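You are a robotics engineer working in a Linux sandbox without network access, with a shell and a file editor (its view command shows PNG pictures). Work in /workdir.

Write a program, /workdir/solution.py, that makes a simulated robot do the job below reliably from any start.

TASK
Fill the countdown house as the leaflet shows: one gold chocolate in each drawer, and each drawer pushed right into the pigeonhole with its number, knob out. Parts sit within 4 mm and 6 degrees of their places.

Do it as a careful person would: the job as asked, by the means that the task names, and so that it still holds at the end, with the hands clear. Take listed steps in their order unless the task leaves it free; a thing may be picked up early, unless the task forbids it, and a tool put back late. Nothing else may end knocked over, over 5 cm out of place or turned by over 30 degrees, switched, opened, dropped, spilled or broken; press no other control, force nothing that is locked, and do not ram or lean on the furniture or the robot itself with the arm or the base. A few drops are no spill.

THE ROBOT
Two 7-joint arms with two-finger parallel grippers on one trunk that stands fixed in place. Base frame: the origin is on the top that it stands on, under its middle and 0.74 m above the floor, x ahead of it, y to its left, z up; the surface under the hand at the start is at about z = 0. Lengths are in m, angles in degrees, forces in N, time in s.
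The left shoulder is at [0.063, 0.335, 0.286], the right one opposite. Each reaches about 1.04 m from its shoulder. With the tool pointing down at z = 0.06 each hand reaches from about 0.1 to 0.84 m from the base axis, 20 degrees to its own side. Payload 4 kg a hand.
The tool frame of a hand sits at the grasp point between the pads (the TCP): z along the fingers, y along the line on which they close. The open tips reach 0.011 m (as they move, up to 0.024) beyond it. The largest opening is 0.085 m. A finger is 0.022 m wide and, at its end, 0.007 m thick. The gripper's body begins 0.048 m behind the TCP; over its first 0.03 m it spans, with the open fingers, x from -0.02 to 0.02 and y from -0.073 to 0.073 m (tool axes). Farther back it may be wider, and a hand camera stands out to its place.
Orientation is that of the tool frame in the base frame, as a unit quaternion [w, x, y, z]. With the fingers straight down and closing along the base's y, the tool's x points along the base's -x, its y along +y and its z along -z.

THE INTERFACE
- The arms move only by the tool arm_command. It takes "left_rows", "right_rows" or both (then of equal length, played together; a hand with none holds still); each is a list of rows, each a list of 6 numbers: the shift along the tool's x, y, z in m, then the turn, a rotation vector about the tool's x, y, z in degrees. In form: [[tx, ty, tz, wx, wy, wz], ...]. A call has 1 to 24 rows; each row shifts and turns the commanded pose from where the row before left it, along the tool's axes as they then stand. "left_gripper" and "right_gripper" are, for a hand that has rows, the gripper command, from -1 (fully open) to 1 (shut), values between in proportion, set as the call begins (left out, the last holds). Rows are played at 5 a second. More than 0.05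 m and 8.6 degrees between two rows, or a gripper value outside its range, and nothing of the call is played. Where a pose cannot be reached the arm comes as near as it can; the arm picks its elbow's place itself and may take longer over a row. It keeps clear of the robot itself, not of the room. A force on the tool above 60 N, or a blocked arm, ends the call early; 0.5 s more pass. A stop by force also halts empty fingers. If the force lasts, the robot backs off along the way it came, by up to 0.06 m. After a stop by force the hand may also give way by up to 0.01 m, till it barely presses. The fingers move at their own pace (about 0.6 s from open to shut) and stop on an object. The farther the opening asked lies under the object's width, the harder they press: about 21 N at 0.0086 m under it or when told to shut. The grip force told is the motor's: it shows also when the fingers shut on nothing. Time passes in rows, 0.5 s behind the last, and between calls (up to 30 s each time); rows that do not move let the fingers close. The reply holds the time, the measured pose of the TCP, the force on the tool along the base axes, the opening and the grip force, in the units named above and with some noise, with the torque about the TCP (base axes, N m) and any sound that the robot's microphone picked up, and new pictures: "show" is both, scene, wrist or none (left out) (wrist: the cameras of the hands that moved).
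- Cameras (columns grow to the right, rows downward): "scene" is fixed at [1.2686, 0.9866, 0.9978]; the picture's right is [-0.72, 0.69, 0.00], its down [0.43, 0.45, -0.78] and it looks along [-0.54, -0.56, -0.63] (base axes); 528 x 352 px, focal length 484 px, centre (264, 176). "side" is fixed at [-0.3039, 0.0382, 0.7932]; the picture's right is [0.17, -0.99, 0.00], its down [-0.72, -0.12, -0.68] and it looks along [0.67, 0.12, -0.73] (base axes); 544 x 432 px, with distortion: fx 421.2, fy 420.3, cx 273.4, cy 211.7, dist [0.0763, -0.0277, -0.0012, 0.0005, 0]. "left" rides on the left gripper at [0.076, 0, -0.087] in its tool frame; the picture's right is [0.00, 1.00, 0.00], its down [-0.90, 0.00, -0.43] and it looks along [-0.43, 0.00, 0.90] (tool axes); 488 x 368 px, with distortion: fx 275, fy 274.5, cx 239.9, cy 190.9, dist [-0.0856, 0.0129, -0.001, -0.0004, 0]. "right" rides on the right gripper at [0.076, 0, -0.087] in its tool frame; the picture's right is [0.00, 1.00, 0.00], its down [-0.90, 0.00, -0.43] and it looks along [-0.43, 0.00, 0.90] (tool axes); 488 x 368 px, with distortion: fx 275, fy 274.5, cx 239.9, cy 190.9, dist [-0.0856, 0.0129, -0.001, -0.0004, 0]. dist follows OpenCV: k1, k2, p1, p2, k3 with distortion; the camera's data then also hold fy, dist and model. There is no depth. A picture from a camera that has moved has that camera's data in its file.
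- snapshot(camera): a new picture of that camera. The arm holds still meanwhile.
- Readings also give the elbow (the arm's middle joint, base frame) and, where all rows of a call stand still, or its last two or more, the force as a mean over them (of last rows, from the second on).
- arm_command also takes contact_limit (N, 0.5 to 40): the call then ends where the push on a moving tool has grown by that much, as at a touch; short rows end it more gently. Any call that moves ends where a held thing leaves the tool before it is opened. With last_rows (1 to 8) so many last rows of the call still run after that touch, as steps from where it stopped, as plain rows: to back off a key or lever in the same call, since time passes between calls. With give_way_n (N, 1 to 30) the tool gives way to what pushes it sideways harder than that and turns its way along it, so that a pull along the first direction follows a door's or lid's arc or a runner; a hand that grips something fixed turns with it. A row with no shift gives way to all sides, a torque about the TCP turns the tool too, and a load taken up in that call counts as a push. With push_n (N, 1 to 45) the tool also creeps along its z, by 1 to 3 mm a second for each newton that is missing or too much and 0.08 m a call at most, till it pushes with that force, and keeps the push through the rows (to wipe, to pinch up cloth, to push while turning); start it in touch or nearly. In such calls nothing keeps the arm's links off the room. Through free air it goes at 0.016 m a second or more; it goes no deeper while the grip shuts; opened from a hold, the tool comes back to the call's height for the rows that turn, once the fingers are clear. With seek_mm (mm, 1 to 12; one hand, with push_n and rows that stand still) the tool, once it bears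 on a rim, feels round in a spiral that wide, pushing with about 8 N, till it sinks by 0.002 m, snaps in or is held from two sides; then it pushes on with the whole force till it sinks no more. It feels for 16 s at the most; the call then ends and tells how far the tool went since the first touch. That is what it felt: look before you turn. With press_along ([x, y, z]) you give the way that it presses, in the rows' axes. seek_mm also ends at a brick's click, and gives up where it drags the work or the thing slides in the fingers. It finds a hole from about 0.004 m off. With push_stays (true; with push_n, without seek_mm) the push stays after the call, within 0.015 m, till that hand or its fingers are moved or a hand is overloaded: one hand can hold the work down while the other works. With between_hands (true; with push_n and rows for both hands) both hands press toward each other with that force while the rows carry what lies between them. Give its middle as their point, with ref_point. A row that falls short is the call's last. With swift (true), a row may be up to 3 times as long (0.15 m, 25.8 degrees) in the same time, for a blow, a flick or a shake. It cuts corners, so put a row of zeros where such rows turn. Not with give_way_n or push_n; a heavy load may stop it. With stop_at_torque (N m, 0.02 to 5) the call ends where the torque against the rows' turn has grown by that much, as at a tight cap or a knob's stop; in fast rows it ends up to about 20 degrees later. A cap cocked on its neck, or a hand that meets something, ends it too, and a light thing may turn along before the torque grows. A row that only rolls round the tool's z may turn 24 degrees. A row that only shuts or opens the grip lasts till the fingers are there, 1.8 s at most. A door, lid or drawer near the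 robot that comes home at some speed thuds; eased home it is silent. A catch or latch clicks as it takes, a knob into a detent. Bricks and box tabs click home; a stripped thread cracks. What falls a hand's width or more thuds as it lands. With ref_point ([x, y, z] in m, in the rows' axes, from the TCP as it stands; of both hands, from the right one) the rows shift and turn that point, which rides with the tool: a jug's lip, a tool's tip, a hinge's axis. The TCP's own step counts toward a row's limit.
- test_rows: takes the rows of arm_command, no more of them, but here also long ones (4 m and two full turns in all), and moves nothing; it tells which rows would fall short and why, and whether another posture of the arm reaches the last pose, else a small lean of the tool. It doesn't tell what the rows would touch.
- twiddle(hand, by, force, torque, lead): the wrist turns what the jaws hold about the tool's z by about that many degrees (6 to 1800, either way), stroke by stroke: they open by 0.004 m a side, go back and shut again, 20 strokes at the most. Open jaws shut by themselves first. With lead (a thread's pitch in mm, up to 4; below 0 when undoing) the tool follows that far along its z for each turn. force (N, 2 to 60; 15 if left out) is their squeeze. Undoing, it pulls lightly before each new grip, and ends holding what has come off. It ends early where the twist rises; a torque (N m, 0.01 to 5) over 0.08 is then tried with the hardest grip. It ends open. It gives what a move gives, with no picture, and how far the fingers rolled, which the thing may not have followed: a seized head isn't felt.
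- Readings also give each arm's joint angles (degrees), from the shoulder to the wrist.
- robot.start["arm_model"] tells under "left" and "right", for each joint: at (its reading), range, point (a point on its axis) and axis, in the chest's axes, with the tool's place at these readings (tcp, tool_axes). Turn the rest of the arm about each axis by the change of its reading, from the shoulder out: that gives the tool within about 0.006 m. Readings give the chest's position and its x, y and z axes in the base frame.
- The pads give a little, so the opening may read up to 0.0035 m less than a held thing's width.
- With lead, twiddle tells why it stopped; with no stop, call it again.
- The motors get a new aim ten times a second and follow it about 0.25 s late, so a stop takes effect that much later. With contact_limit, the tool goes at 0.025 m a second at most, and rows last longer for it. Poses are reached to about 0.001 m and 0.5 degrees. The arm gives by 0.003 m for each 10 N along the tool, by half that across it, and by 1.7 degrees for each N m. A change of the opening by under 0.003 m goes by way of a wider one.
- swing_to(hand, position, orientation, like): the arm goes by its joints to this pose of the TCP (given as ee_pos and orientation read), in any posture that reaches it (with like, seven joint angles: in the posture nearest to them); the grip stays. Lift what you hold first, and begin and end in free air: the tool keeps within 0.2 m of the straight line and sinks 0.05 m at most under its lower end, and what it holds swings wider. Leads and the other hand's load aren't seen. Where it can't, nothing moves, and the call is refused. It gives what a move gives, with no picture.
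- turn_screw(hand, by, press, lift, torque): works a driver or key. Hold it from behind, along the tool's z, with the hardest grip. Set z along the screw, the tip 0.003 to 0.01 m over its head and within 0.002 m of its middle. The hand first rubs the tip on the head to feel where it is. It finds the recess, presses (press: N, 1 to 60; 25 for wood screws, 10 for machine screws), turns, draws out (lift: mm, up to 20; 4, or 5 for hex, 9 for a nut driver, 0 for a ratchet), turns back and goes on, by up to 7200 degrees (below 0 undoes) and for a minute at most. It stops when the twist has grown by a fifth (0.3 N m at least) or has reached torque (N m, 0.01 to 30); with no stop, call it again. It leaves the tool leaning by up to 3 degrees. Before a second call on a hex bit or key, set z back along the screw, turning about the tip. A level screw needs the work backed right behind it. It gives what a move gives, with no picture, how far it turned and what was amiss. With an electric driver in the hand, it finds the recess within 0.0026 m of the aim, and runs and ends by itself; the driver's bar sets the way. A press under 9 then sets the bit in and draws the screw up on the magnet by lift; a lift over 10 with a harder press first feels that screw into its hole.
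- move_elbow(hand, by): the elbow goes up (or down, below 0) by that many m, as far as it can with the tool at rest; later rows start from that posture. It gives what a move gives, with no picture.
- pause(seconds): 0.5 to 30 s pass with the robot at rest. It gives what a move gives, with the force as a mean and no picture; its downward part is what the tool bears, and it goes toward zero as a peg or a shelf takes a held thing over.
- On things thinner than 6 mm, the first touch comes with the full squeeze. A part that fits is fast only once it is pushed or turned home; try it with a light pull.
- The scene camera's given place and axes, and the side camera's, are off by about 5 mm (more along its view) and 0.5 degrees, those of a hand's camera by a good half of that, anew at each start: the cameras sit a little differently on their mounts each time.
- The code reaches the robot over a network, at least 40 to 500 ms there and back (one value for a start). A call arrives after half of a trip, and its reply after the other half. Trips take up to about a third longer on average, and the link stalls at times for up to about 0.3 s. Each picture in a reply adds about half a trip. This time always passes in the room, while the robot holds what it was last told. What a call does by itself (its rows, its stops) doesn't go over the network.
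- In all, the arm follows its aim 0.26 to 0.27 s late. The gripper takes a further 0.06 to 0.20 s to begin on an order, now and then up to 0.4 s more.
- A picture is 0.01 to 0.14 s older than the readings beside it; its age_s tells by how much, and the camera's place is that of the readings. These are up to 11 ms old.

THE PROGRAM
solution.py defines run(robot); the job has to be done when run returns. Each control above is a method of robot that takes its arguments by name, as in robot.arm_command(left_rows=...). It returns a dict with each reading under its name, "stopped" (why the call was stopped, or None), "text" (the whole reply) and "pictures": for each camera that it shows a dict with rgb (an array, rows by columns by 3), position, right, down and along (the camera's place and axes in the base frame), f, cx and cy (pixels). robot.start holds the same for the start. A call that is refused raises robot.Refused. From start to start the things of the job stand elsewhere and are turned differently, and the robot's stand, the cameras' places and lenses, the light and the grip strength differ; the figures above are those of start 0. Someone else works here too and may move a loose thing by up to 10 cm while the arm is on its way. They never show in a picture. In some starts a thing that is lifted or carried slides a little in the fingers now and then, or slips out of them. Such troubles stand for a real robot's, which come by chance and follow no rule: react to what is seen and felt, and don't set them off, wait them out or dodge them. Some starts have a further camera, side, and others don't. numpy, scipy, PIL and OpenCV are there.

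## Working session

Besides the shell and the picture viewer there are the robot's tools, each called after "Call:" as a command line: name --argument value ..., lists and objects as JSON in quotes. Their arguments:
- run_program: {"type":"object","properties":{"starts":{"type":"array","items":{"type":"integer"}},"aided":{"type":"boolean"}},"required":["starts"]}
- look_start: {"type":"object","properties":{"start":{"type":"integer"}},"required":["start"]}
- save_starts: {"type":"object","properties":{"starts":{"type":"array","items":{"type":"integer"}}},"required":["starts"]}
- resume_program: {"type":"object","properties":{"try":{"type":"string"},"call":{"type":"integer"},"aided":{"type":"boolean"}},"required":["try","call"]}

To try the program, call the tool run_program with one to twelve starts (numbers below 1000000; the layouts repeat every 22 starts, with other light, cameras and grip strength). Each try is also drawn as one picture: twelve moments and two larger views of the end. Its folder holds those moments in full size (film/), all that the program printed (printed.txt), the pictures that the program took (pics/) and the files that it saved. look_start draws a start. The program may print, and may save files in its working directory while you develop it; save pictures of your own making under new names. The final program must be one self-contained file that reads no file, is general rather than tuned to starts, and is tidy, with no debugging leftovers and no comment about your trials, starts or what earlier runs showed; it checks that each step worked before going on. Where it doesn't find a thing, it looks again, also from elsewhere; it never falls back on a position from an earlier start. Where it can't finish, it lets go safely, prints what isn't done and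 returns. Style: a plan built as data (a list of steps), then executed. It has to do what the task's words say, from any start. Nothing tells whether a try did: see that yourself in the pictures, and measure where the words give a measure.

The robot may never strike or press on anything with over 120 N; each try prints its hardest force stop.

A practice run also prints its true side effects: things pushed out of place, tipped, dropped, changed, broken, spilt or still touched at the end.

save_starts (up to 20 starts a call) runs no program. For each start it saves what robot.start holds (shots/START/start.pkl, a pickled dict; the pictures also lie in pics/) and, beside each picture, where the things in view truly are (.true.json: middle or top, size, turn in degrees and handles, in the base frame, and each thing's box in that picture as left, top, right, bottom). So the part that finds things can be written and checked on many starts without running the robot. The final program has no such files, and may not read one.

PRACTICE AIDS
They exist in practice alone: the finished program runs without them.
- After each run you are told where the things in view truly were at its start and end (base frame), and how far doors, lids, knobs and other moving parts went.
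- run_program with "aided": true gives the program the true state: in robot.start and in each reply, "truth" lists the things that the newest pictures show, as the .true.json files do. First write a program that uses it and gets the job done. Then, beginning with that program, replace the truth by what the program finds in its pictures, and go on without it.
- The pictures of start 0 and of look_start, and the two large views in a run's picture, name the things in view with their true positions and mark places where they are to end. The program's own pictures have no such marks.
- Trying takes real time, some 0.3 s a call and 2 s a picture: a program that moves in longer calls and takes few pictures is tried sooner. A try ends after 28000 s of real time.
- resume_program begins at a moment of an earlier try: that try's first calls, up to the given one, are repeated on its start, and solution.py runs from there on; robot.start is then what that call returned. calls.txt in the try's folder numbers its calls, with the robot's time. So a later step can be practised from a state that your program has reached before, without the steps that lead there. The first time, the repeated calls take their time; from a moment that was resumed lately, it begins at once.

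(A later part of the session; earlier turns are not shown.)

```bash
cd /workdir; cat src/p7*.py
```

```text
# ---------------------------------------------------------------- carrying things

@dataclass
class Grip:
    """A hold on a thing: the tool's pose in the thing's frame, and the opening there."""

    tool: np.ndarray
    width: float
    play: float             # how much wider the fingers come
    squeeze: float          # how much narrower they are told to shut
    slack: float            # how much wider they draw back
    cost: float = 0.0

    @classmethod
    def at(cls, tips, attitude, width, *rest):
        return cls(shift(*tips) @ attitude @ shift(z=-fingertip(width)), width, *rest)

    def approach(self, pose):
        """The tool's poses on its way to a thing: to look, close by, and round it."""
        grasp = pose @ self.tool
        hover = grasp @ shift(z=-0.062)
        return [raised(hover, max(0, 0.092 - hover[2, 3])), grasp @ shift(z=-0.028), grasp]


@dataclass
class Carry:
    """How a hand takes a thing to a goal. `ending` leads from a pose for a look to that goal."""

    hand: Hand
    name: str
    grip: Grip
    ending: list
    height: float = 0.0
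    detour: tuple = (0, 0, 0)
    posture: np.ndarray = None
    start: np.ndarray = None

    def way(self, start):
        lifted, lead = raised(start, self.height), self.ending[0]
        over = raised(lead, self.height - shape_of(self.name).lowest(lead))
        return [lifted, shift(*self.detour) @ blend(lifted, over, 0.5), over, lead]

    @property
    def kind(self):
        return self.name, self.hand.side, tuple(self.grip.tool.round(1).flat)


# Heights of a carry, and detours away from the house's front.
CARRY_WAYS = [(0.02, 0), (0.02, 0.06), (0.02, -0.05), (0.02, 0.12), (0.056, 0), (0.056, 0.08),
              (0.056, -0.06), (0.056, 0.16), (0.1, 0), (0.1, 0.16), (0.16, 0), (0.28, 0)]
# Holds on the knob for sliding a drawer in: the camera's side, the hand's tilt, its roll round the
# knob, and how many millimetres the drawer still stands out where the hand would meet the house.
SLIDES = [(90, tilt, roll, out) for roll in (0, 12, -12, 20, -20)
          for tilt, out in ((55, 0), (47, 0), (41, 12), (35, 20))]
STRAINED_SLIDES = [(270, -25, 0, 10), (270, -20, 0, 20), (270, -17, 0, 26)]
TIPPING = 22                # millimetres out of its pigeonhole from which a drawer may droop
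# For righting a tipped thing: how far the hand leans when it grips, and how far it then turns.
RIGHTINGS = [(40, 90), (25, 85), (10, 72), (0, 58)]
FILL_TILTS = (0, 14, -14, 26, -26)
PATIENCE = 200              # seconds of computing for one plan
RELEASE = 13.5 * MM         # how high above a drawer's floor the fingertips let a chocolate go


def at_knob(azimuth, tilt, roll, reach, sink):
    """Fingertips whose foremost edge is so far before the drawer and lowest edge so far under the knob's axis."""
    slant, axis = np.radians(abs(tilt)), shift(z=15 * MM) @ turn(y=roll)
    tips = np.array([0, -reach - 11 * np.cos(slant), 11 * np.sin(slant) - sink]) * MM
    return apply(axis, tips), turn(y=roll) @ pointing(azimuth, tilt)


def knob_grip(azimuth, tilt, roll):
    tips, attitude = at_knob(azimuth, tilt, roll, 1, 10 - abs(roll) / 6)
    return Grip.at(tips, attitude, KNOB_WIDTH, (20 - abs(roll) / 2) * MM, 0.014, 0.008)


def knob_push(azimuth, tilt, roll):
    """Shut fingers with their leading edge on the end of the knob."""
    tips, attitude = at_knob(azimuth, tilt, roll, 18, 4 + 19 * np.sin(np.radians(abs(tilt))))
    return Grip.at(tips, attitude, 0.0, 0.0, 0.0, 0.0)


def drawer_grips():
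    """Holds from above: across the drawer, along it, or on one of its walls."""
    holds = [((0, y, 20), 90, DRAWER_WIDTH, abs(y - 28) / 10) for y in (28, 18, 39)]
    holds += [((0, 28.5, 26), 0, DRAWER_LENGTH, 1.5), ((0, 55.5, 25), 0, 0.003, 5)]
    holds += [((x, 28.5, 25), 90, 0.003, 4) for x in (-23.5, 23.5)]
    for (tips, azimuth, width, cost), flip, tilt in itertools.product(
            holds, (0, 180), (0, 18, -18, 33, -33)):
        yield Grip.at(np.multiply(tips, MM), pointing(azimuth + flip, tilt), width, 0.011, 0.009,
                      0.008, cost + abs(tilt) / 15)


def chocolate_grip(attitude, tips=(0, 0, 7 * MM)):
    """A light hold: a firm one would crack the chocolate."""
    return Grip.at(tips, attitude, 0.0227, 0.017, 0.0032, 0.0)


def dome_grip(offset, side, tilt):
    """Fingertips astride a chocolate that lies so far from its place, in the frame of that place."""
    room = INSIDE - 14 * MM - np.abs(offset[:2])
    axis = room.argmax()
    width = np.clip(2 * room[axis], 0, 0.018)
    limits = INSIDE - 12 * MM
    limits[axis] -= 2 * MM + width / 2
    tips = np.r_[np.clip(offset[:2], -limits, limits), CHOCOLATE.height_at(width)]
    return Grip.at(tips, pointing(side + 90 * (axis == 0), tilt), width, 0, 0, 0)


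def righting_grip(name, attitude):
    """A hold on a tipped thing, with the tool's attitude given in the thing's frame."""
    if name not in COLOURS:
        return chocolate_grip(attitude, UP * 7 * MM + attitude[:3, 2] * 3 * MM)
    width = DRAWER_WIDTH if abs(attitude[0, 1]) > 0.7 else DRAWER_LENGTH
    return Grip.at(DRAWER.middle - attitude[:3, 2] * 11 * MM, attitude, width, 0.013, 0.009, 0.013)


def descent(goal, grip, high):
    """The way down to a goal, from a pose where the camera sees it past the fingers."""
    back = -unit((goal @ grip.tool)[:3, 0] * (1, 1, 0)) * 0.055
    return [shift(*back) @ raised(goal, high), raised(goal, high), goal]


class Planner(Station):
    """Chooses hands, holds and ways, by trying them out on the models."""

    def __init__(self, robot):
        super().__init__(robot)
        self.strained, self.failures, self.deadline = False, Counter(), np.inf

    def planned(self, plan, trouble):
        """What `plan` gives with the plain holds and ample joint margins, or else with any."""
        for self.strained, margin in zip((False, True), JOINT_MARGINS):
            self.deadline = time.process_time() + PATIENCE / 2
            for hand in self.hands:
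                hand.arm.margin = margin
            with suppress(TimeoutError):
                if (result := plan()) is not None:
                    return result
        raise Impasse(trouble)

    @staticmethod
    def serves(hand, pose, grip, room):
        """Whether a hand can hold a thing at this pose at all."""
        return (Leg([pose @ grip.tool], grip.width, room, 0.5 * MM).gap() >= 0
                and next(hand.arm.postures(pose @ grip.tool), None) is not None)

    def rehearse(self, carry, start=None):
        """The carry with a way and a posture that do for all of it, or None."""
        if time.process_time() > self.deadline:
            raise TimeoutError
        hand, grip, blocks = carry.hand, carry.grip, shape_of(carry.name).blocks
        start = self.world.poses[carry.name] if start is None else start
        room, load = self.room(hand, carry.name), blocks.at(inverse(grip.tool))
        if not all(self.serves(hand, pose, grip, room) for pose in (start, carry.ending[-1])):
            return None
        approach, retreat = grip.approach(start), grip.approach(carry.ending[-1])[::-1]
        taking = [Leg([hand.arm.aloft(approach[0]), approach[0]], grip.width + grip.play, room, 0.008),
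                  Leg(approach, grip.width + grip.play, room)]
        leaving = [Leg([pose @ grip.tool for pose in carry.ending], grip.width, room, 0),
                   Leg(retreat + [hand.arm.aloft(retreat[-1])], grip.width + grip.slack, room, 0)]
        if any(leg.gap() < 0 for leg in taking[::-1] + leaving):
            return None
        for height, detour in CARRY_WAYS:
            carry = replace(carry, height=height, detour=-detour * self.world.poses["house"][:3, 1])
            way = [pose @ grip.tool for pose in carry.way(start)]
            moving = [Leg([approach[-1], way[0]], grip.width, room, -0.5 * MM, load),
                      Leg(way, grip.width, room + TABLE, 0.007, load)]
            if all(leg.gap() >= 0 for leg in moving):
                carry.posture = self.posture_through(hand, taking + moving + leaving, room)
                return None if carry.posture is None else carry
        return None

    def first(self, carries, start=None):
        """The first of these carries that works near the table and hasn't kept failing, or else any."""
        others = []
        for carry in filter(None, (self.rehearse(carry, start) for carry in carries)):
            if carry.height <= 0.1 and self.failures[carry.kind] < 2:
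                return carry
            others.append(carry)
        return min(others, key=lambda carry: self.failures[carry.kind], default=None)

    def hands_for(self, pose):
        return sorted(self.hands, key=lambda hand: np.linalg.norm(hand.arm.shoulder - pose[:3, 3]))

    def busy_first(self):
        return sorted(self.hands, key=lambda hand: hand is not self.busy)

    def slides(self, colour):
        hole = self.world.hole(colour)
        return [Carry(hand, colour, knob_grip(azimuth, tilt, roll),
                      [in_hole(hole, 68, 3.5), in_hole(hole, out, 1.5)])
                for azimuth, tilt, roll, out in SLIDES + self.strained * STRAINED_SLIDES
                for hand in self.hands_for(hole)]

    def first_touch(self, choices, spared):
        """The first (hand, hold, way) that works, with a posture if the hand has to swing there."""
        for hand, grip, way in choices:
            room = self.room(hand, spared)
            if (apart(hand.pose, way[0])[0] < 0.1
                    and Leg([hand.pose] + way, grip.width, room, -MM).gap() >= 0
                    and hand.arm.follow([hand.pose] + way, hand.posture, room)):
                return hand, grip, way, None
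            leg = Leg([hand.arm.aloft(way[0])] + way, grip.width, room, -MM)
            if leg.gap() >= 0 and (posture := self.posture_through(hand, [leg], room)) is not None:
                return hand, grip, way, posture
        return None

    def plan_push(self, colour):
        hole, out = self.world.hole(colour), self.world.housed[colour]
        places = [in_hole(hole, out + 25, 25), in_hole(hole, out + 10, -5 * (out > TIPPING)), hole]
        grips = [knob_push(*hold) for *hold, _ in SLIDES + STRAINED_SLIDES]
        return self.first_touch(
            ((hand, grip, [place @ grip.tool for place in places]) for hand in self.busy_first()
             for grip in sorted(grips, key=lambda grip: apart(hole @ grip.tool, hand.pose)[1])), colour)

    def plan_centring(self, colour):
        """Fingertips on the dome of a chocolate in its drawer, as far apart as the walls allow."""
        place, offset = self.world.poses[colour] @ CHOCOLATE_PLACE, self.world.off_centre(colour)
        choices = []
        for tilt, hand in itertools.product(FILL_TILTS, self.busy_first()):
            grips = [dome_grip(offset, side, tilt) for side in (0, 180)]
            choices += [(hand, grip, [pose @ grip.tool for pose in descent(place, grip, 0.042)])
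                        for grip in sorted(grips, key=lambda grip: apart(place @ grip.tool, hand.pose)[1])]
        return self.first_touch(choices, colour)

    def plan_fill(self, colour, drawer):
        world, ways = self.world, []
        place, walls = shift(*(drawer @ CHOCOLATE_PLACE)[:3, 3]), DRAWER.blocks.at(drawer)
        with world.supposing(colour, drawer):
            for hand, tilt, side in itertools.product(self.hands, FILL_TILTS, (0, 180)):
                grip = chocolate_grip(pointing(yaw_of(drawer) + side, tilt))
                goal = next(goal for goal in (raised(place, RELEASE + up * MM) for up in range(-7, 40))
                            if fingers(grip.width).at(goal @ grip.tool).gap(walls) > 0.8 * MM)
                ending = descent(goal, grip, 0.054 - goal[2, 3])
                if self.serves(hand, ending[-1], grip, self.room(hand)):
                    ways.append((hand, tilt, yaw_of(drawer) + side, ending))

            def cost(choice):
                name, spin, (hand, tilt, _, _) = choice
                return (abs(tilt) / 4 + abs(spin) / 40 + 8 * apart(world.poses[name], drawer)[0]
                        + 2 * (hand is not self.busy))

            choices = itertools.product(world.good_chocolates(), (0, 40, -40, 80, -80, 120, -120), ways)
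            return self.first(Carry(hand, name, chocolate_grip(pointing(azimuth - spin, tilt)),
                                    [pose @ turn(z=spin) for pose in ending])
                              for name, spin, (hand, tilt, azimuth, ending) in sorted(choices, key=cost))

    def effort(self, colour, pose, slides):
        """How far and high things must be carried to fill a drawer that stands so and slide it in."""
        world, slide = self.world, self.first(slides, pose)
        if slide:
            effort = apart(pose, world.hole(colour))[0] + 3 * slide.height
        else:
            effort = 1.5 if self.strained and not world.centred(colour) else np.inf
        if effort == np.inf or world.centred(colour):
            return effort
        if colour in world.filled:
            with world.supposing(colour, pose):
                return effort + (self.plan_centring(colour) is None)
        fill = self.plan_fill(colour, pose)
        return effort + 3 * fill.height if fill else np.inf

    def spots(self, name):
        """Bare places in front of the house, the handiest for a drawer first."""
        house, hole = self.world.poses["house"], pigeonhole(name) if name in COLOURS else np.eye(4)
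        spots = itertools.product(np.arange(-0.3, 0.31, 0.03), np.arange(-0.17, -0.38, -0.02),
                                  (0, 35, -35, 70, -70))
        others = self.world.solids(name)
        for spot in sorted(spots, key=lambda spot: np.hypot(spot[0] - hole[0, 3], spot[1] + 0.2)
                           + abs(spot[2]) * MM):
            pose = house @ on_table(*spot)
            if (self.world.is_bare(grid(range(-35, 36, 10), range(-35, 76, 10), (0,), pose))
                    and DRAWER.blocks.at(pose).gap(others) > 0.025):
                yield pose

    def plan_staging(self, colour, fetched):
        """A carry that takes a drawer to where the rest takes less effort; False if it may stay."""
        start = self.world.poses[colour]
        slides = [carry for carry in self.slides(colour) if all(
            self.serves(carry.hand, pose, carry.grip, self.room(carry.hand, colour))
            for pose in carry.ending)]
        effort = self.effort(colour, start, slides)
        if effort < (0.9 if fetched else 0.42):
            return False
        hole = self.world.hole(colour)
        goals = (pose for pose in itertools.islice(self.spots(colour), 200)
                 if apart(pose, hole)[0] < effort - 0.27 and self.effort(colour, pose, slides) < effort - 0.15)
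        goal = None
        for goal in itertools.islice(goals, 4):
            if carry := self.plan_fetch(colour, goal):
                return carry
        if effort < np.inf:
            return False
        if goal is not None:
            return self.plan_hop(colour, goal)
        return self.plan_freeing() if self.strained and colour not in self.world.filled else None

    def plan_freeing(self):
        """A carry that takes a chocolate out of a tight corner, to a bare place on the table."""
        places = [pose[:3, 3] for pose in itertools.islice(self.spots("chocolate"), 0, 120, 30)]

        def carries():
            for tilt, place, spin, name, azimuth, hand in itertools.product(
                    (0, 20, -20, 36, -36), places, (0, 70, -70), self.world.good_chocolates(),
                    range(0, 360, 30), self.hands):
                if np.linalg.norm(place - self.world.poses[name][:3, 3]) > 0.05:
                    goal = shift(*place) @ turn(z=spin)
                    grip = chocolate_grip(pointing(azimuth, tilt), UP * (7 + abs(tilt) / 12) * MM)
                    yield Carry(hand, name, grip, [raised(goal, 0.02), goal])

        return self.first(carries())

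    def plan_hop(self, colour, goal):
        """A carry that takes a drawer part of the way to a goal, for a new hold there."""
        start = self.world.poses[colour]
        nearer = [pose for pose in self.spots(colour) if apart(pose, goal)[0] < apart(start, goal)[0] - 0.1]
        nearer.sort(key=lambda pose: np.dot(apart(pose, start), (1, 0.002)))
        return next(filter(None, (self.plan_fetch(colour, pose) for pose in nearer[:24:3])), None)

    def plan_fetch(self, colour, goal):
        start, others = self.world.poses[colour], self.world.solids(colour)

        def cost(grip):
            gap = Leg(grip.approach(start)[1:], grip.width + grip.play, others).gap()
            return grip.cost + max(0, 0.005 - gap) / MM

        return self.first(Carry(hand, colour, grip, descent(goal, grip, 0.056))
                          for grip in sorted(drawer_grips(), key=cost)
                          for hand in self.hands_for(start))

    def plan_righting(self, name):
        """A carry that turns a tipped thing upright, or so far that it falls the rest of the way."""
        shape, start = shape_of(name), self.world.poses[name]
        middle, up = apply(start, shape.middle), start[:3, 2]
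        axis = unit(np.cross(up, UP)) if up[2] > -0.95 else start[:3, 0]
        azimuth = np.degrees(np.arctan2(axis[1], axis[0]))
        spots = {tuple(apply(pose, DRAWER.middle)[:2].round(1)): apply(pose, DRAWER.middle) * (1, 1, 0)
                 for pose in self.spots(name)}
        places = [np.r_[middle[:2], shape.lowest(start)]]
        places += sorted(spots.values(), key=lambda place: np.linalg.norm(place - middle))[:6]

        def carries():
            for (lean, angle), place, yaw, side, hand in itertools.product(
                    RIGHTINGS, places, (0, 50, -50, 100, -100), (90, -90), self.hands_for(start)):
                attitude = inverse(start) @ turn(*-axis * lean) @ pointing(azimuth + side)
                grip = righting_grip(name, shift(*-attitude[:3, 3]) @ attitude)
                goal = spun(spun(start, shape.middle, angle, axis), shape.middle, yaw)
                goal = shape.resting(shift(*place - middle) @ goal, place[2])
                lowest = fingers(grip.width).at(goal @ grip.tool).corners()[..., 2].min()
                goal = raised(goal, max(0, place[2] + 2 * MM - lowest))
                yield Carry(hand, name, grip, [raised(goal, 0.02), goal])

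        return self.first(carries())
```

```bash
cd /workdir; cat src/p8*.py src/p9*.py
```

```text
# ---------------------------------------------------------------- the steps

SEARCH_PLACES = [(0.35, 0.0), (0.6, -0.25), (0.6, 0.2), (0.2, 0.2), (0.35, -0.4), (0.4, 0.4)]
FLUSH = 2                   # millimetres that a drawer may stand out
ROUGHLY = 5                 # millimetres by which a picture may misjudge that


class Handling(Planner):
    """Finding things, taking them up and letting them go."""

    attempt = None          # the carry that the present step has begun
    carries = 0             # how often a thing has been taken up

    def look_round(self):
        for camera in self.robot.start["pictures"]:
            if camera not in HANDS:
                self.world.observe(View(self.robot.snapshot(camera=camera)["pictures"][camera]),
                                   self.robot_blocks())

    def seek(self, what, found):
        """Look from one place after another till `found` says so."""
        for aside, place in itertools.product((0, 60), SEARCH_PLACES):
            if found():
                return
            self.look_at(np.r_[place, 0], aside=aside)
        if not found():
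            raise Setback(f"{what} can't be found")

    def locate(self, name):
        poses, blur = self.world.poses, self.world.blur
        if name in poses and blur[name] > 3 * MM:
            self.look_at(poses[name][:3, 3])
        self.seek(name, lambda: name in poses)

    def sight_house(self, view):
        """The house as a close picture shows it."""
        world, shape = self.world, SHAPES["house"]
        known, hiders = world.poses.get("house"), view.hiders + world.solids("house")
        if known is not None:
            front = known @ shift(0, HOUSE_FRONT * MM, HOLE_FLOORS[0] * MM)
            find = max((Find(view, shape, refine([view], shape, known, hiders, SNUG, front, guess), hiders)
                        for guess in (known, best_move(view, shape, known, 0.002, 4, hiders)[1])),
                       key=lambda find: find.merit)
            _log('house', _six(known, find.pose), find.support, find.share, find.paint)
            if find.support > 0.55:
                level = levelled(find.pose, np.array([0, HOUSE_FRONT, HOLE_FLOORS[0]]) * MM)
                if find.support > 0.8 and apart(known, level)[0] > 2.5 * MM:
                    world.poses["house"] = level
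                return find.pose
            world.blur["house"] = np.inf
        raise Setback("the house is no longer where it was")

    def sight_closely(self, hand, name):
        """Look at a thing that the hand is about to grip; how far it is from where it was thought."""
        world, last = self.world, self.world.poses[name]
        world.blur[name] = max(world.blur[name], MM)
        view = self.look(hand)
        if name in world.poses and not Find(view, shape_of(name), world.poses[name],
                                            view.hiders + world.solids(name)).holds(0.45, 0.3):
            world.blur[name] = np.inf
            if name not in COLOURS:
                world.forget(name)
            raise Setback(f"{name} isn't seen where it was")
        distance, angle = apart(last, world.poses[name])
        if distance > 0.02 or angle > (10 if name in COLOURS else 25):
            raise Setback(f"{name} is no longer where it was")
        return distance

    def take(self, carry):
        """Go to a thing, look, grip it and carry it to the pose for the look at its goal."""
        hand, name, grip, world = carry.hand, carry.name, carry.grip, self.world
        self.attempt, opening = carry, grip.width + grip.play
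        checked = name in world.filled, world.centred(name)
        self.swing(hand, hand.arm.aloft(grip.approach(world.poses[name])[0]), carry.posture)
        for _ in range(3):
            hand.move(grip.approach(world.poses[name])[0], opening=opening)
            if self.sight_closely(hand, name) < 0.004:
                break
        if checked != (name in world.filled, world.centred(name)):
            raise Setback(f"the {name} drawer's contents aren't as they were")
        carry.start = world.poses[name]
        _, near, grasp = grip.approach(carry.start)
        if Leg([hand.pose, near, grasp], opening, self.room(hand, name), 0.5 * MM).gap() < 0:
            raise Setback(f"the fingers have no room at {name}")
        hand.move(near, grasp, touch=4)
        hand.grip(grip.width - grip.squeeze)
        if not hand.holds(grip):
            hand.grip(opening)
            raise Setback(f"the grip on {name} failed")
        world.forget(name)
        hand.carry, hand.trail, self.carries = carry, [], self.carries + 1
        hand.move(*[pose @ grip.tool for pose in carry.way(carry.start)], stride=0.025)

    def reach_out(self, hand, grip, way, posture):
        """Bring an empty hand to the first pose of a way, and look."""
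        if posture is not None:
            self.swing(hand, hand.arm.aloft(way[0]), posture)
        hand.move(way[0], opening=max(grip.width, MM))
        return self.look(hand)

    def look_past(self, carry, tool):
        """Look with a thing in the hand, and make sure that it still is there."""
        hand = carry.hand
        load = shape_of(carry.name).blocks.at(hand.pose @ inverse(tool)).grown(0.007)
        view = self.look(hand, carry.name, load)
        if not hand.holds(carry.grip):
            raise Setback(f"{carry.name} has left the fingers")
        return view

    def held(self, carry, tool):
        """Look at the thing in the hand; the tool's pose in its frame, and the view."""
        hand, shape = carry.hand, shape_of(carry.name)
        view = self.look_past(carry, tool)
        expected = hand.pose @ inverse(tool)
        if Sighting(view, shape, expected, 1.5).share < 0.25:
            return tool, view
        find = find_held(view, shape, expected, hand.pose)
        _log('held', _six(expected, find.pose), find.support, find.share, find.paint)
        distance, angle = apart(find.pose @ carry.grip.tool, hand.pose)
        if find.support < 0.6 or distance > 9 * MM or angle > 12:
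            raise Setback(f"{carry.name} has slid in the fingers")
        return inverse(find.pose) @ hand.pose, view

    def need_room(self, carry, tool, poses, load=NOTHING):
        """Make sure that the hand, holding the thing as it now does, gets through these poses."""
        way = [pose @ tool for pose in poses]
        if Leg(way, carry.grip.width, self.room(carry.hand), -1.5 * MM, load).gap() < 0:
            raise Setback(f"there is no room to set {carry.name} down")

    def leave(self, hand):
        """Let go, draw back and look."""
        grip, hand.carry = hand.carry.grip, None
        hand.grip(grip.width + max(grip.slack, 0.008))
        hand.move(*grip.approach(hand.pose @ inverse(grip.tool))[1::-1], stride=0.02)
        return self.look(hand)

    def leave_inside(self, hand, grip, lead):
        """Let go within a drawer: open up to its walls, narrow the fingers to get out, and look."""
        hand.carry = None
        for _ in range(4):
            hand.grip(grip.width + 0.004)
            hand.move(raised(hand.pose, 0.002))
            hand.grip(grip.width)
            if hand.squeeze < 0.5:
                break
        hand.move(raised(hand.pose, 0.045), lead, stride=0.015)
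        self.look(hand)

    def set_down(self, carry):
        """Take a thing to another place on the table."""
        hand, tool, goal = carry.hand, carry.grip.tool, carry.ending[-1]
        self.take(carry)
        self.look_past(carry, tool)
        self.need_room(carry, tool, carry.ending, shape_of(carry.name).blocks.at(inverse(tool)).grown(0.005))
        hand.move(*[pose @ tool for pose in carry.ending[:-1] + [raised(goal, 0.01)]], stride=0.02)
        hand.glide([raised(goal, -0.002) @ tool], 0.002, touch=2)
        if carry.name in COLOURS and upright(goal):
            self.world.note(carry.name, levelled(goal), 2 * MM)
        self.leave(hand)

    def put_back(self, hand):
        """Take a held thing back along the way that it came."""
        carry, (grasp, *way) = hand.carry, hand.trail
        hand.glide([pose for pose in way[::-1] if apart(pose, grasp)[0] > 0.015], 0.025)
        hand.glide([grasp], 0.004, touch=2)
        if hand.holds(carry.grip):
            self.world.note(carry.name, carry.start, 2 * MM)
            self.leave(hand)

    def recover(self):
        """Put back what a hand still holds, draw the hands clear and see how things stand."""
        self.world.staged.clear()
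        if self.attempt:
            self.failures[self.attempt.kind] += 1
        for hand in self.hands:
            if hand.carry and hand.holds(hand.carry.grip):
                self.put_back(hand)
            lost, hand.carry, place = hand.carry, None, hand.pose[:3, 3] * (1, 1, 0)
            self.rise(hand)
            if lost:
                self.world.filled.pop(lost.name, None)
                self.world.fallen.add(lost.name)
                self.look_at(place, 0.33)
            elif hand is self.busy:
                self.look(hand)


class Job(Handling):
    """Each step is a method that acts and checks, or raises Setback, and one that tells if it's done."""

    def __init__(self, robot):
        super().__init__(robot)
        self.fetched, self.surveyed, self.inspected = set(), False, False
        self.lost_motion = MM       # by how much a chocolate falls behind the fingers that draw it

    def survey(self):
        world = self.world
        for hand in self.hands:
            self.park(hand)
        self.look_round()
        self.seek("the house or the leaflet", lambda: {"house", "leaflet"} <= set(world.poses))
        self.choose_parks()
        for hand in self.hands[::-1]:
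            if hand.mount is None:
                self.calibrate(hand)
        self.locate("house")
        for name in COLOURS:
            if name not in world.housed:
                with suppress(Setback):
                    self.locate(name)
        self.surveyed = True

    def is_surveyed(self):
        return self.surveyed and "house" in self.world.poses and self.world.blur["house"] < np.inf

    def stand_up(self, name):
        carry = self.planned(lambda: self.plan_righting(name), f"no hand can set {name} upright")
        self.world.filled.pop(name, None)
        self.set_down(carry)
        self.look_at(carry.ending[-1][:3, 3], 0.24)

    def find_drawer(self, colour):
        if colour not in self.world.poses:
            self.world.fallen.add(colour)
        self.locate(colour)
        if not upright(self.world.poses[colour]):
            self.stand_up(colour)

    def has_drawer(self, colour):
        poses = self.world.poses
        return colour in self.world.housed or (colour in poses and upright(poses[colour]))

    def find_chocolate(self, colour):
        world = self.world
        if not world.chocolates():
            self.look_at(world.poses[colour][:3, 3], 0.28)
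            self.seek("a chocolate", lambda: colour in world.filled or world.chocolates())
        if not self.has_chocolate(colour):
            self.stand_up(min(world.chocolates(), key=lambda name: sum(
                count for kind, count in self.failures.items() if kind[0] == name)))

    def has_chocolate(self, colour):
        return colour in self.world.filled or bool(self.world.good_chocolates())

    def bring(self, colour):
        """See that a drawer stands with room to work at it, and if need be nearer the house."""
        carry = self.planned(lambda: self.plan_staging(colour, colour in self.fetched),
                             f"the {colour} drawer can't be fetched")
        if carry:
            self.set_down(carry)
            self.fetched.add(carry.name)
        else:
            self.world.staged[colour] = self.world.poses[colour]

    def is_handy(self, colour):
        world = self.world
        return colour in world.housed or (colour in world.poses and colour in world.staged and np.less(
            apart(world.poses[colour], world.staged[colour]), (0.01, 8)).all())

    def fill(self, colour):
        world, drawer = self.world, self.world.poses[colour]
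        carry = self.planned(lambda: self.plan_fill(colour, drawer),
                             f"no chocolate can be brought to the {colour} drawer")
        hand, grip = carry.hand, carry.grip
        self.take(carry)
        tool, _ = self.held(carry, grip.tool)
        tool = raised(tool, (grip.tool - tool)[2, 3])
        if not self.is_handy(colour) or colour in world.filled:
            raise Setback(f"the {colour} drawer isn't as it was")
        lead, above, low = [world.poses[colour] @ inverse(drawer) @ pose for pose in carry.ending]
        self.need_room(carry, tool, [above, low])
        hand.move(above @ tool)
        hand.move(raised(above, -0.005) @ tool)
        hand.glide([low @ tool], 0.004, touch=2)
        _log('release', _six(world.poses[colour] @ CHOCOLATE_PLACE, hand.pose @ inverse(tool)))
        if hand.holds(grip) and apart(hand.pose, low @ tool)[0] > 0.01:
            raise Setback(f"the fingers met the rim of the {colour} drawer")
        self.leave_inside(hand, grip, lead @ tool)
        _log('filled', colour in world.filled and world.off_centre(colour) * 1000)
        if colour not in world.filled:
            raise Setback(f"no chocolate is seen in the {colour} drawer")

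    def is_filled(self, colour):
        return colour in self.world.filled

    def centre(self, colour):
        """Press lightly on the chocolate's dome and draw it to the middle of its drawer."""
        world, offset = self.world, self.world.off_centre(colour)
        hand, grip, way, posture = self.planned(lambda: self.plan_centring(colour),
                                                f"no hand can reach into the {colour} drawer")
        self.reach_out(hand, grip, way, posture)
        if (not self.is_handy(colour) or not self.is_filled(colour) or self.is_centred(colour)
                or np.linalg.norm(world.off_centre(colour) - offset) > 2 * MM):
            return
        place, offset = world.poses[colour] @ CHOCOLATE_PLACE, world.off_centre(colour)
        dome = place @ grip.tool
        hand.move(raised(dome, 0.042))
        hand.move(raised(dome, 0.025))
        hand.glide([raised(dome, -MM)], 0.002, touch=2)
        _log('pinch', (hand.pose - dome)[2, 3] * 1000, grip.width * 1000, offset * 1000)
        if (hand.pose - dome)[2, 3] < 5 * MM:
            hand.glide([hand.pose], press=3)
            drag = -offset - unit(offset) * self.lost_motion
            hand.glide([shift(*place[:3, :3] @ drag) @ hand.pose], 0.002, press=3)
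        world.filled[colour].doubt = np.inf
        hand.move(raised(hand.pose, 0.045), way[0], stride=0.015)
        self.look(hand)
        self.lost_motion = np.clip(self.lost_motion + world.off_centre(colour) @ unit(offset), 0, 4 * MM)
        _log('centred', self.lost_motion * 1000, colour in world.filled and world.off_centre(colour) * 1000)

    def is_centred(self, colour):
        return self.world.centred(colour)

    def check_contents(self, colour, view, drawer):
        """Make sure that the chocolate has kept its place in a drawer that is being carried."""
        world, contents = self.world, Contents(view, drawer)
        _log('contents', contents.full, contents.share, (contents.pose - CHOCOLATE_PLACE)[:2, 3] * 1000)
        if contents.empty:
            del world.filled[colour]
            raise Setback(f"the {colour} drawer is empty")
        if contents.full and world.centred(colour) and apart(contents.pose, CHOCOLATE_PLACE)[0] > SHIFTED:
            world.filled[colour] = contents
            raise Setback(f"the chocolate has slid in the {colour} drawer")

    def line_up(self, carry, tool, view):
        """Bring a held drawer squarely before its pigeonhole; that hole's pose, and the hold."""
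        for _ in range(3):
            self.check_contents(carry.name, view, carry.hand.pose @ inverse(tool))
            hole = self.sight_house(view) @ pigeonhole(carry.name)
            _log('lined', _six(hole, carry.hand.pose @ inverse(tool)))
            self.need_room(carry, tool, carry.ending)
            distance, angle = apart(carry.hand.pose, in_hole(hole, 64, 3.5) @ tool)
            if distance < 1.2 * MM and angle < 0.6:
                break
            carry.hand.move(in_hole(hole, 64, 3.5) @ tool)
            tool, view = self.held(carry, tool)
        return hole, tool

    def slide_in(self, colour):
        world = self.world
        carry = self.planned(lambda: self.first(self.slides(colour)),
                             f"the {colour} drawer can't be taken to its pigeonhole")
        hand = carry.hand
        last = protrusion(world.hole(colour), carry.ending[-1])
        self.take(carry)
        tool, view = self.held(carry, carry.grip.tool)
        for _ in range(3):
            hole, tool = self.line_up(carry, tool, view)
            for out, up, stride in ((50, 3.5, 3), (30, 2.5, 5), (last + 6, 1.5, 5),
                                    (last if last > 1 else -6, 1.5, 2)):
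                if stopped := hand.glide([in_hole(hole, out, up) @ tool], stride * MM, touch=3):
                    break
            out = protrusion(hole, hand.pose @ inverse(tool))
            _log('depth', _six(hole, hand.pose @ inverse(tool)))
            if out < 29 or not hand.holds(carry.grip):
                break
            hand.move(in_hole(hole, 64, 3.5) @ tool, stride=0.01)
            tool, view = self.held(carry, tool)
        else:
            raise Setback(f"the {colour} drawer catches in its pigeonhole")
        slipped = not hand.holds(carry.grip)
        world.housed[colour] = out if stopped and not slipped else max(out, FLUSH + 1)
        if not self.gauge(colour, self.leave(hand)) and slipped:
            del world.housed[colour], world.filled[colour]
            raise Setback(f"the {colour} drawer has left the fingers")

    def is_housed(self, colour):
        return colour in self.world.housed

    def gauge(self, colour, view):
        """Whether a picture shows a drawer in the house; it overrules a depth that was felt wrongly."""
        out = find_protrusion(view, colour, self.sight_house(view), view.hiders)
        _log('gauge', colour, out)
        if out is not None and abs(out - max(self.world.housed[colour], 0)) > ROUGHLY:
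            self.world.housed[colour] = out
        return out is not None

    def push_home(self, colour):
        hand, grip, way, posture = self.planned(lambda: self.plan_push(colour),
                                                f"no hand can push the {colour} drawer home")
        known = self.world.hole(colour)
        hole = self.sight_house(self.reach_out(hand, grip, way, posture)) @ pigeonhole(colour)
        hand.move(hole @ inverse(known) @ way[1])
        stopped = (hand.glide([in_hole(hole, 5) @ grip.tool], 0.004, touch=4)
                   or hand.glide([in_hole(hole, -8) @ grip.tool], 0.002, touch=3))
        _log('pushed', _six(hole, hand.pose @ inverse(grip.tool)))
        out = protrusion(hole, hand.pose @ inverse(grip.tool))
        if stopped and out > -ROUGHLY:      # deeper than that, the fingers have missed the knob
            self.world.housed[colour] = max(out, 0)
        hand.move(*way[1::-1])
        self.gauge(colour, self.look(hand))
        if not self.is_flush(colour):
            raise Setback(f"the {colour} drawer still stands out")

    def is_flush(self, colour):
        return self.world.housed.get(colour, np.inf) <= FLUSH

    def inspect(self):
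        """Look at the house from the front, in case a drawer has been drawn out again."""
        house = self.world.poses["house"]
        target = apply(house, np.array([0, HOUSE_FRONT, HOLE_FLOORS[0]]) * MM)
        for hand in self.busy_first():
            if view := self.visit(hand, (looking(target, yaw_of(house) + 90 + angle, tilt, 0.3)
                                         for tilt in (50, 35, 65) for angle in (0, 25, -25, 50, -50))):
                for colour in self.world.housed:
                    self.gauge(colour, view)
                self.inspected = True
                return
        raise Setback("no hand can look at the front of the house")

    def is_inspected(self):
        return self.inspected


# ---------------------------------------------------------------- the plan

@dataclass(frozen=True)
class Step:
    aim: str
    act: Callable
    done: Callable
    tries: int = 8
    vital: bool = True      # whether the later steps for its subject depend on it
    subject: tuple = ()


DRAWER_STEPS = [
    Step("find the {} drawer and have it upright", Job.find_drawer, Job.has_drawer),
    Step("find an upright chocolate for the {} drawer", Job.find_chocolate, Job.has_chocolate),
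    Step("have the {} drawer at hand", Job.bring, Job.is_handy, tries=24),
    Step("put a chocolate into the {} drawer", Job.fill, Job.is_filled),
    Step("have the chocolate in the middle of the {} drawer", Job.centre, Job.is_centred, vital=False),
    Step("slide the {} drawer into its pigeonhole", Job.slide_in, Job.is_housed),
    Step("push the {} drawer right in", Job.push_home, Job.is_flush),
]
PLAN = [Step("find the things and calibrate the cameras", Job.survey, Job.is_surveyed)]
PLAN += [replace(step, aim=step.aim.format(colour), subject=(colour,))
         for colour in COLOURS for step in DRAWER_STEPS]
PLAN += [Step("look the house over", Job.inspect, Job.is_inspected, tries=2, vital=False)]


def run(robot):
    """Work at the first step that isn't done, as long as it has tries left."""
    job, tries, impasses = Job(robot), Counter(), Counter()

    def open_steps():
        return [step for step in PLAN if not step.done(job, *step.subject)]

    def next_step():
        blocked = set()
        for step in open_steps():
            if (tries[step] < step.tries and impasses[step, job.carries] < 2
                    and not blocked & {(), step.subject}):
                return step
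            if step.vital:
                blocked.add(step.subject)
        return None

    for step in iter(next_step, None):
        tries[step] += 1
        job.attempt = None
        try:
            _log('STEP', step.aim)
            step.act(job, *step.subject)
        except Setback as setback:
            print(f"Setback in the step to {step.aim}: {setback}")
            _log('SETBACK', setback)
            impasses[step, job.carries] += isinstance(setback, Impasse)
            with suppress(Setback):
                job.recover()
    for hand in job.hands:
        with suppress(Setback):
            job.park(hand)
    for step in open_steps():
        print(f"Not done: {step.aim}")
```

```bash
cd /workdir/dev; cat ed.py; cat e11.py; cat debug.py; cat mk.sh clean.sh; cat core.py; cat t34.py; cat t8.py; cat rp.py; python - <<'E'
import json,glob
for s in (0,1,2):
    names=set()
    for f in glob.glob(f'/workdir/shots/{s}/pics/*.true.json'):
        d=json.load(open(f)); d=d if isinstance(d,list) else d.get('things',d)
        names|={t['name'] if isinstance(t,dict) else t for t in d}
    print(s,sorted(names))
E
```

```text
class Ed:
    def __init__(s,f): s.f='/workdir/src/'+f;s.s=open(s.f).read()
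    def rep(s,a,b):
        assert s.s.count(a)==1,(a,s.s.count(a))
        s.s=s.s.replace(a,b);open(s.f,'w').write(s.s)
    def span(s,a,b,new):
        i=s.s.index(a);j=len(s.s) if b is None else s.s.index(b,i)
        s.s=s.s[:i]+new+s.s[j:];open(s.f,'w').write(s.s)

# ---- forced drops
_rng = []; _drops = [0]
_g2 = Hand.glide
def _dropping(self, poses, stride=0.04, **k):
    if not _rng: _rng.append(np.random.default_rng(int(abs(self.robot.start['left_ee_pos'][0]) * 1e4) + int(self.robot.start['pictures']['scene']['rgb'].sum() % 1000)))
    if self.carry and not self.trail and stride == 0.025 and _drops[0] < 9 and _rng[0].random() < 0.33:
        steps = between([self.pose] + poses, 0.025); n = _rng[0].integers(1, len(steps))
        grip = self.carry.grip
        _g2(self, steps[:n], 0.026)
        _log('DROP', self.carry.name, self.pose[:3, 3] * 1000); _drops[0] += 1
        _g2(self, steps[n:n + 3], 0.026, opening=min(0.085, grip.width + 0.027))
        self.grip(max(0, grip.width - grip.squeeze))
        return 'forced drop'
    return _g2(self, poses, stride, **k)
Hand.glide = _dropping


# ---- development logging
import pickle as _pk, time as _tm
np.set_printoptions(suppress=True, linewidth=200, precision=1)
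_N = [0]
def _six(a, b):
    return np.r_[(inverse(a) @ b)[:3, 3] * 1000, turn_between(a, b)]
def _log(*a):
    with open('log.txt', 'a') as f: print(*a, file=f)
def _plain(w):
    d = {k: dict(v) if isinstance(v, dict) else v for k, v in w.__dict__.items() if k != 'numbers'}
    d['filled'] = {k: dict(v.__dict__) for k, v in d['filled'].items()}
    return d
_oldview = Hand.view
def _view(self):
    r = self.robot.snapshot(camera=self.side); self.reading.update(r); p = r["pictures"][self.side]
    d = dict(p); d.update(cam=self.side, mount=self.mount, opening=self.opening, tool=self.pose, truth=r.get('truth'),
                          world=_plain(_W[0]) if _W else None,
                          last={k: v for k, v in self.reading.items() if k not in ('pictures', 'arm_model', 'text')})
    _pk.dump(d, open(f'p{_N[0]:03d}.pkl', 'wb')); _log('  view', _N[0], self.side); _N[0] += 1
    _T[:] = r.get('truth') or []
    return View(p, np.eye(4) if self.mount is None else self.mount, self.opening)
Hand.view = _view
_W = []; _T = []; _C = [0]
_oldinit = World.__init__
def _init(self):
    _oldinit(self); _W[:] = [self]
World.__init__ = _init
_oldcall = Hand.call
def _call(self, control, **a):
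    try:
        return _oldcall(self, control, **a)
    finally:
        r = self.reading
        _log(f"    {r['time_s']:.1f}s cpu {_tm.process_time():.0f}", self.side, 'swing' if 'like' in a else len(a[self.side + '_rows']), self.pose[:3, 3] * 1000, self.posture.round(),
             (self.posture - a['like']).round() if 'like' in a else '', 'open %.1f %.0fN' % (self.opening * 1000, r[self.side + '_grip_force']), r[self.side + '_force'], (r['stopped'] or '')[:90], [l for l in r.get('text', '').split('\n') if 'sound' in l or 'heard' in l] or '')
Hand.call = _call
_oldglide = Hand.glide
def _glide(self, poses, *a, **k):
    r = _oldglide(self, poses, *a, **k)
    with open('log.txt', 'a') as f: print('          err', _six(poses[-1], self.pose), k.get('touch', ''), file=f)
    return r
Hand.glide = _glide
def _true_offset(colour):
    d = [t for t in _T if t['name'].startswith(colour) and 'drawer' in t['name']]
    if not d: return None
    T = on_table(*d[0]['centre'][:2], d[0]['yaw']) @ shift(y=-.0195, z=d[0]['centre'][2] - 0.021)
    o = [(apply(inverse(T), t['centre']) * 1000 - (0, 28.5, 0), t['tilt']) for t in _T if 'choc' in t['name']]
    return [x for x in o if np.abs(x[0][:2]).max() < 20]
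#!/bin/bash
cd /workdir; cat src/p*.py "$@" > solution.py; python -c "import ast;ast.parse(open('solution.py').read())"
#!/bin/bash
cd /workdir; cat src/p*.py | grep -v '^ *_log(' > solution.py; python -c "import ast;ast.parse(open('solution.py').read())"; grep -n '_six\b\|_log' solution.py; wc -l solution.py
import glob as _g,pickle,time,sys
sys.path.insert(0,'/workdir/dev')
for _f in sorted(_g.glob('/workdir/src/p*.py')): exec(compile(open(_f).read(),_f,'exec'))
from mont import mont
from tr import truth
np.set_printoptions(suppress=True,linewidth=170,precision=2)
_log=lambda *a:None;_six=lambda a,b:np.r_[(inverse(a)@b)[:3,3]*1000,turn_between(a,b)]
def L(run,k): return pickle.load(open(f'/workdir/runs/{run}/p{k:03d}.pkl','rb'))
def tpose(t):
    T=on_table(*t['centre'][:2],t['yaw'])
    return T@shift(y=-.0195) if 'drawer' in t['name'] else T
def draw(v,items,s=2):
    im=cv2.resize(v.image.astype(np.uint8)[...,::-1]*(0.6+0.4*v.clear[...,None]),None,fx=s,fy=s,interpolation=cv2.INTER_CUBIC).clip(0,255).astype(np.uint8)
    for sh,T in items:
        P,W=sh.edges(apply(inverse(T),v.eye))
        for u in v.project(apply(T,P)): cv2.circle(im,tuple(((u+.5)*s-.5).round().astype(int)),1,(255,0,255),-1)
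        for nm,P in sh.paints(apply(inverse(T),v.eye))[1:]:
            for u in v.project(apply(T,P)): cv2.circle(im,tuple(((u+.5)*s-.5).round().astype(int)),1,(255,255,0),-1)
    return im
def V(p,mount=None):
    m=mount if mount is not None else p.get('mount')
    return View(p,np.eye(4) if m is None else m,p['opening'])
def wdraw(v,poses,s=1.5,k=None):
    im=draw(v,[(shape_of(n),T) for n,T in poses.items()],s)
    if k is not None: cv2.putText(im,str(k),(8,24),0,0.8,(0,255,255),2)
    return im
exec(open('/workdir/dev/core.py').read())
import json
from PIL import Image
ms={}
for k in range(20,60):
    p=L('024_start103',k);ms[p['cam']]=p['mount'];H=p['world']['poses']['house']
print({k:six_of(m) for k,m in ms.items()})
front=H@shift(0,HOUSE_FRONT*MM,.085)
for f in sorted(_g.glob('/workdir/runs/023_start103/pics/*_left.json'))+sorted(_g.glob('/workdir/runs/023_start103/pics/*_right.json')):
    p=json.load(open(f));cam=f.split('_')[-1][:-5];p['rgb']=np.array(Image.open(f[:-4]+'png').convert('RGB'))
    loc=apply(inverse(H),p['position']);al=H[:3,:3].T@p['along']
    if loc[1]>-.25 and al[1]>0.1 and .06<loc[0]<.2 and loc[2]<.3:
        v=View(p,ms[cam],0.0145);T=refine(v,SHAPES['house'],H,NOTHING,SNUG,front);fd=Find(v,SHAPES['house'],T)
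        print(f[-14:-5],(loc*1000).round(),'%.2f %.2f'%(fd.support,fd.share),_six(front,T@inverse(H)@front).round(1),p['age_s'])
exec(open('/workdir/dev/core.py').read())
class R: pass
def setup(s):
    r=R();r.start=pickle.load(open(f'../shots/{s}/start.pkl','rb'));j=Job(r);w=j.world;T=truth(s)
    v=View(r.start['pictures']['scene']);w.observe(v);off=shift(*np.mean([(tpose(T[c+' little drawer'])-w.poses[c])[:3,3] for c in COLOURS if c in w.poses],0));w.poses['leaflet']=off@w.poses['leaflet']
    ch=[off@w.poses.pop(n) for n in w.chocolates()]
    if len(ch)<8:
        C=np.array([t['centre'] for t in T['choc']]);ch=[shift(*c[:2],.004) for c in list(C)+[C[6]+C[3]-C[2]]]
    for n,t in T.items():
        if n!='choc': w.note(n.split()[0].replace('countdown','house'),tpose(t),0)
    for i,P in enumerate(ch): w.note(f'chocolate {i}',P,0)
    P=CELL_PLACES;C=np.array([c[:3,3] for c in ch])
    v.pose=off@v.pose
    hid=(w.solids()+j.robot_blocks()).grown(.008).hide(P,v.eye);tab=v.read(cv2.morphologyEx(v.paint('table'),cv2.MORPH_CLOSE,np.ones((5,5))),v.project(P))>0
    ty=min((90,135,180),key=lambda a:abs(wrap(a-yaw_of(w.poses['leaflet']))));n=turn(z=ty)[:3,1]
    D=np.array([w.poses[c][:3,3] for c in COLOURS])
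    w.bare.flat[:]=(np.linalg.norm(P[:,None]-C,axis=2).min(1)>.045)&np.where(hid,P@n>(D@n).min()-.04,tab)
    j.choose_parks()
    return j
if __name__=='__main__':
  for s in map(int,sys.argv[1:]):
    j=setup(s);w=j.world;out=f'{s}:'
    for c in COLOURS:
      t=time.process_time();out+=' | '
      try:
        for _ in range(5):
            k=j.planned(lambda:j.plan_staging(c,_>0),'NOFETCH')
            if not k: break
            j.busy=k.hand;w.poses[k.name]=k.ending[-1];out+='F%s%.0f/%.0f/%.0f%s '%(k.hand.side[0],k.grip.width*1000,k.grip.cost,k.height*100,'!'*j.strained)
        k=j.planned(lambda:j.plan_fill(c,w.poses[c]),'NOFILL');j.busy=k.hand;w.forget(k.name);out+='C%s%.0f/%.0f%s '%(k.hand.side[0],np.degrees(np.arccos(-k.grip.tool[2,2])),k.height*100,'!'*j.strained)
        w.filled[c]=R();w.filled[c].pose=CHOCOLATE_PLACE
        if j.strained or not j.first(j.slides(c)):
          for _ in range(4):
            k=j.planned(lambda:j.plan_staging(c,True),'NOFETCH2')
            if not k: break
            j.busy=k.hand;w.poses[c]=k.ending[-1];out+='G%s%.0f/%.0f/%.0f%s '%(k.hand.side[0],k.grip.width*1000,k.grip.cost,k.height*100,'!'*j.strained)
        k=j.planned(lambda:j.first(j.slides(c)),'NOSLIDE');j.busy=k.hand;w.forget(c);w.housed[c]=max(3,-(inverse(w.hole(c))@k.ending[-1])[1,3]*1000);out+='S%s%.0f/%.0f%s '%(k.hand.side[0],np.degrees(np.arccos(-k.grip.tool[2,2])),k.height*100,'!'*j.strained)
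        h,g,_,_=j.planned(lambda:j.plan_push(c),'NOPUSH');out+='P%s%.0f%s '%(h.side[0],np.degrees(np.arccos(-g.tool[2,2])),'!'*j.strained);w.housed[c]=0
      except Setback as e: out+=str(e);w.forget(c)
      out+='%.0fs'%(time.process_time()-t)
    print(out,flush=True)
exec(open('/workdir/dev/core.py').read())
class R: pass
def replay(run,k):
    """A Job in the state that it had just before view k."""
    s=int(run.split('start')[1]);p=L(run,k);r=R()
    import os
    r.start=pickle.load(open(f'/workdir/shots/{s if os.path.exists(f"/workdir/shots/{s}") else s%22}/start.pkl','rb'))
    j=Job(r);j.hands[0].reading.update(p['last'])
    for n,v in p['world'].items():
        if isinstance(v,dict): getattr(j.world,n).update(v)
        else: setattr(j.world,n,v)
    for c,d in list(j.world.filled.items()):
        o=R();o.__dict__.update(d);j.world.filled[c]=o
    j.choose_parks()
    j.busy=j.hands[p['cam']=='right'];j.surveyed=True
    return j
0 ['blue little drawer', 'countdown house', 'gold chocolate', 'green little drawer', 'orange little drawer', 'pink little drawer', 'purple little drawer', 'red little drawer', 'teal little drawer', 'yellow little drawer']
1 ['blue little drawer', 'countdown house', 'gold chocolate', 'green little drawer', 'orange little drawer', 'pink little drawer', 'purple little drawer', 'red little drawer', 'teal little drawer', 'yellow little drawer']
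2 ['blue little drawer', 'countdown house', 'gold chocolate', 'green little drawer', 'orange little drawer', 'pink little drawer', 'purple little drawer', 'red little drawer', 'teal little drawer', 'yellow little drawer']
```

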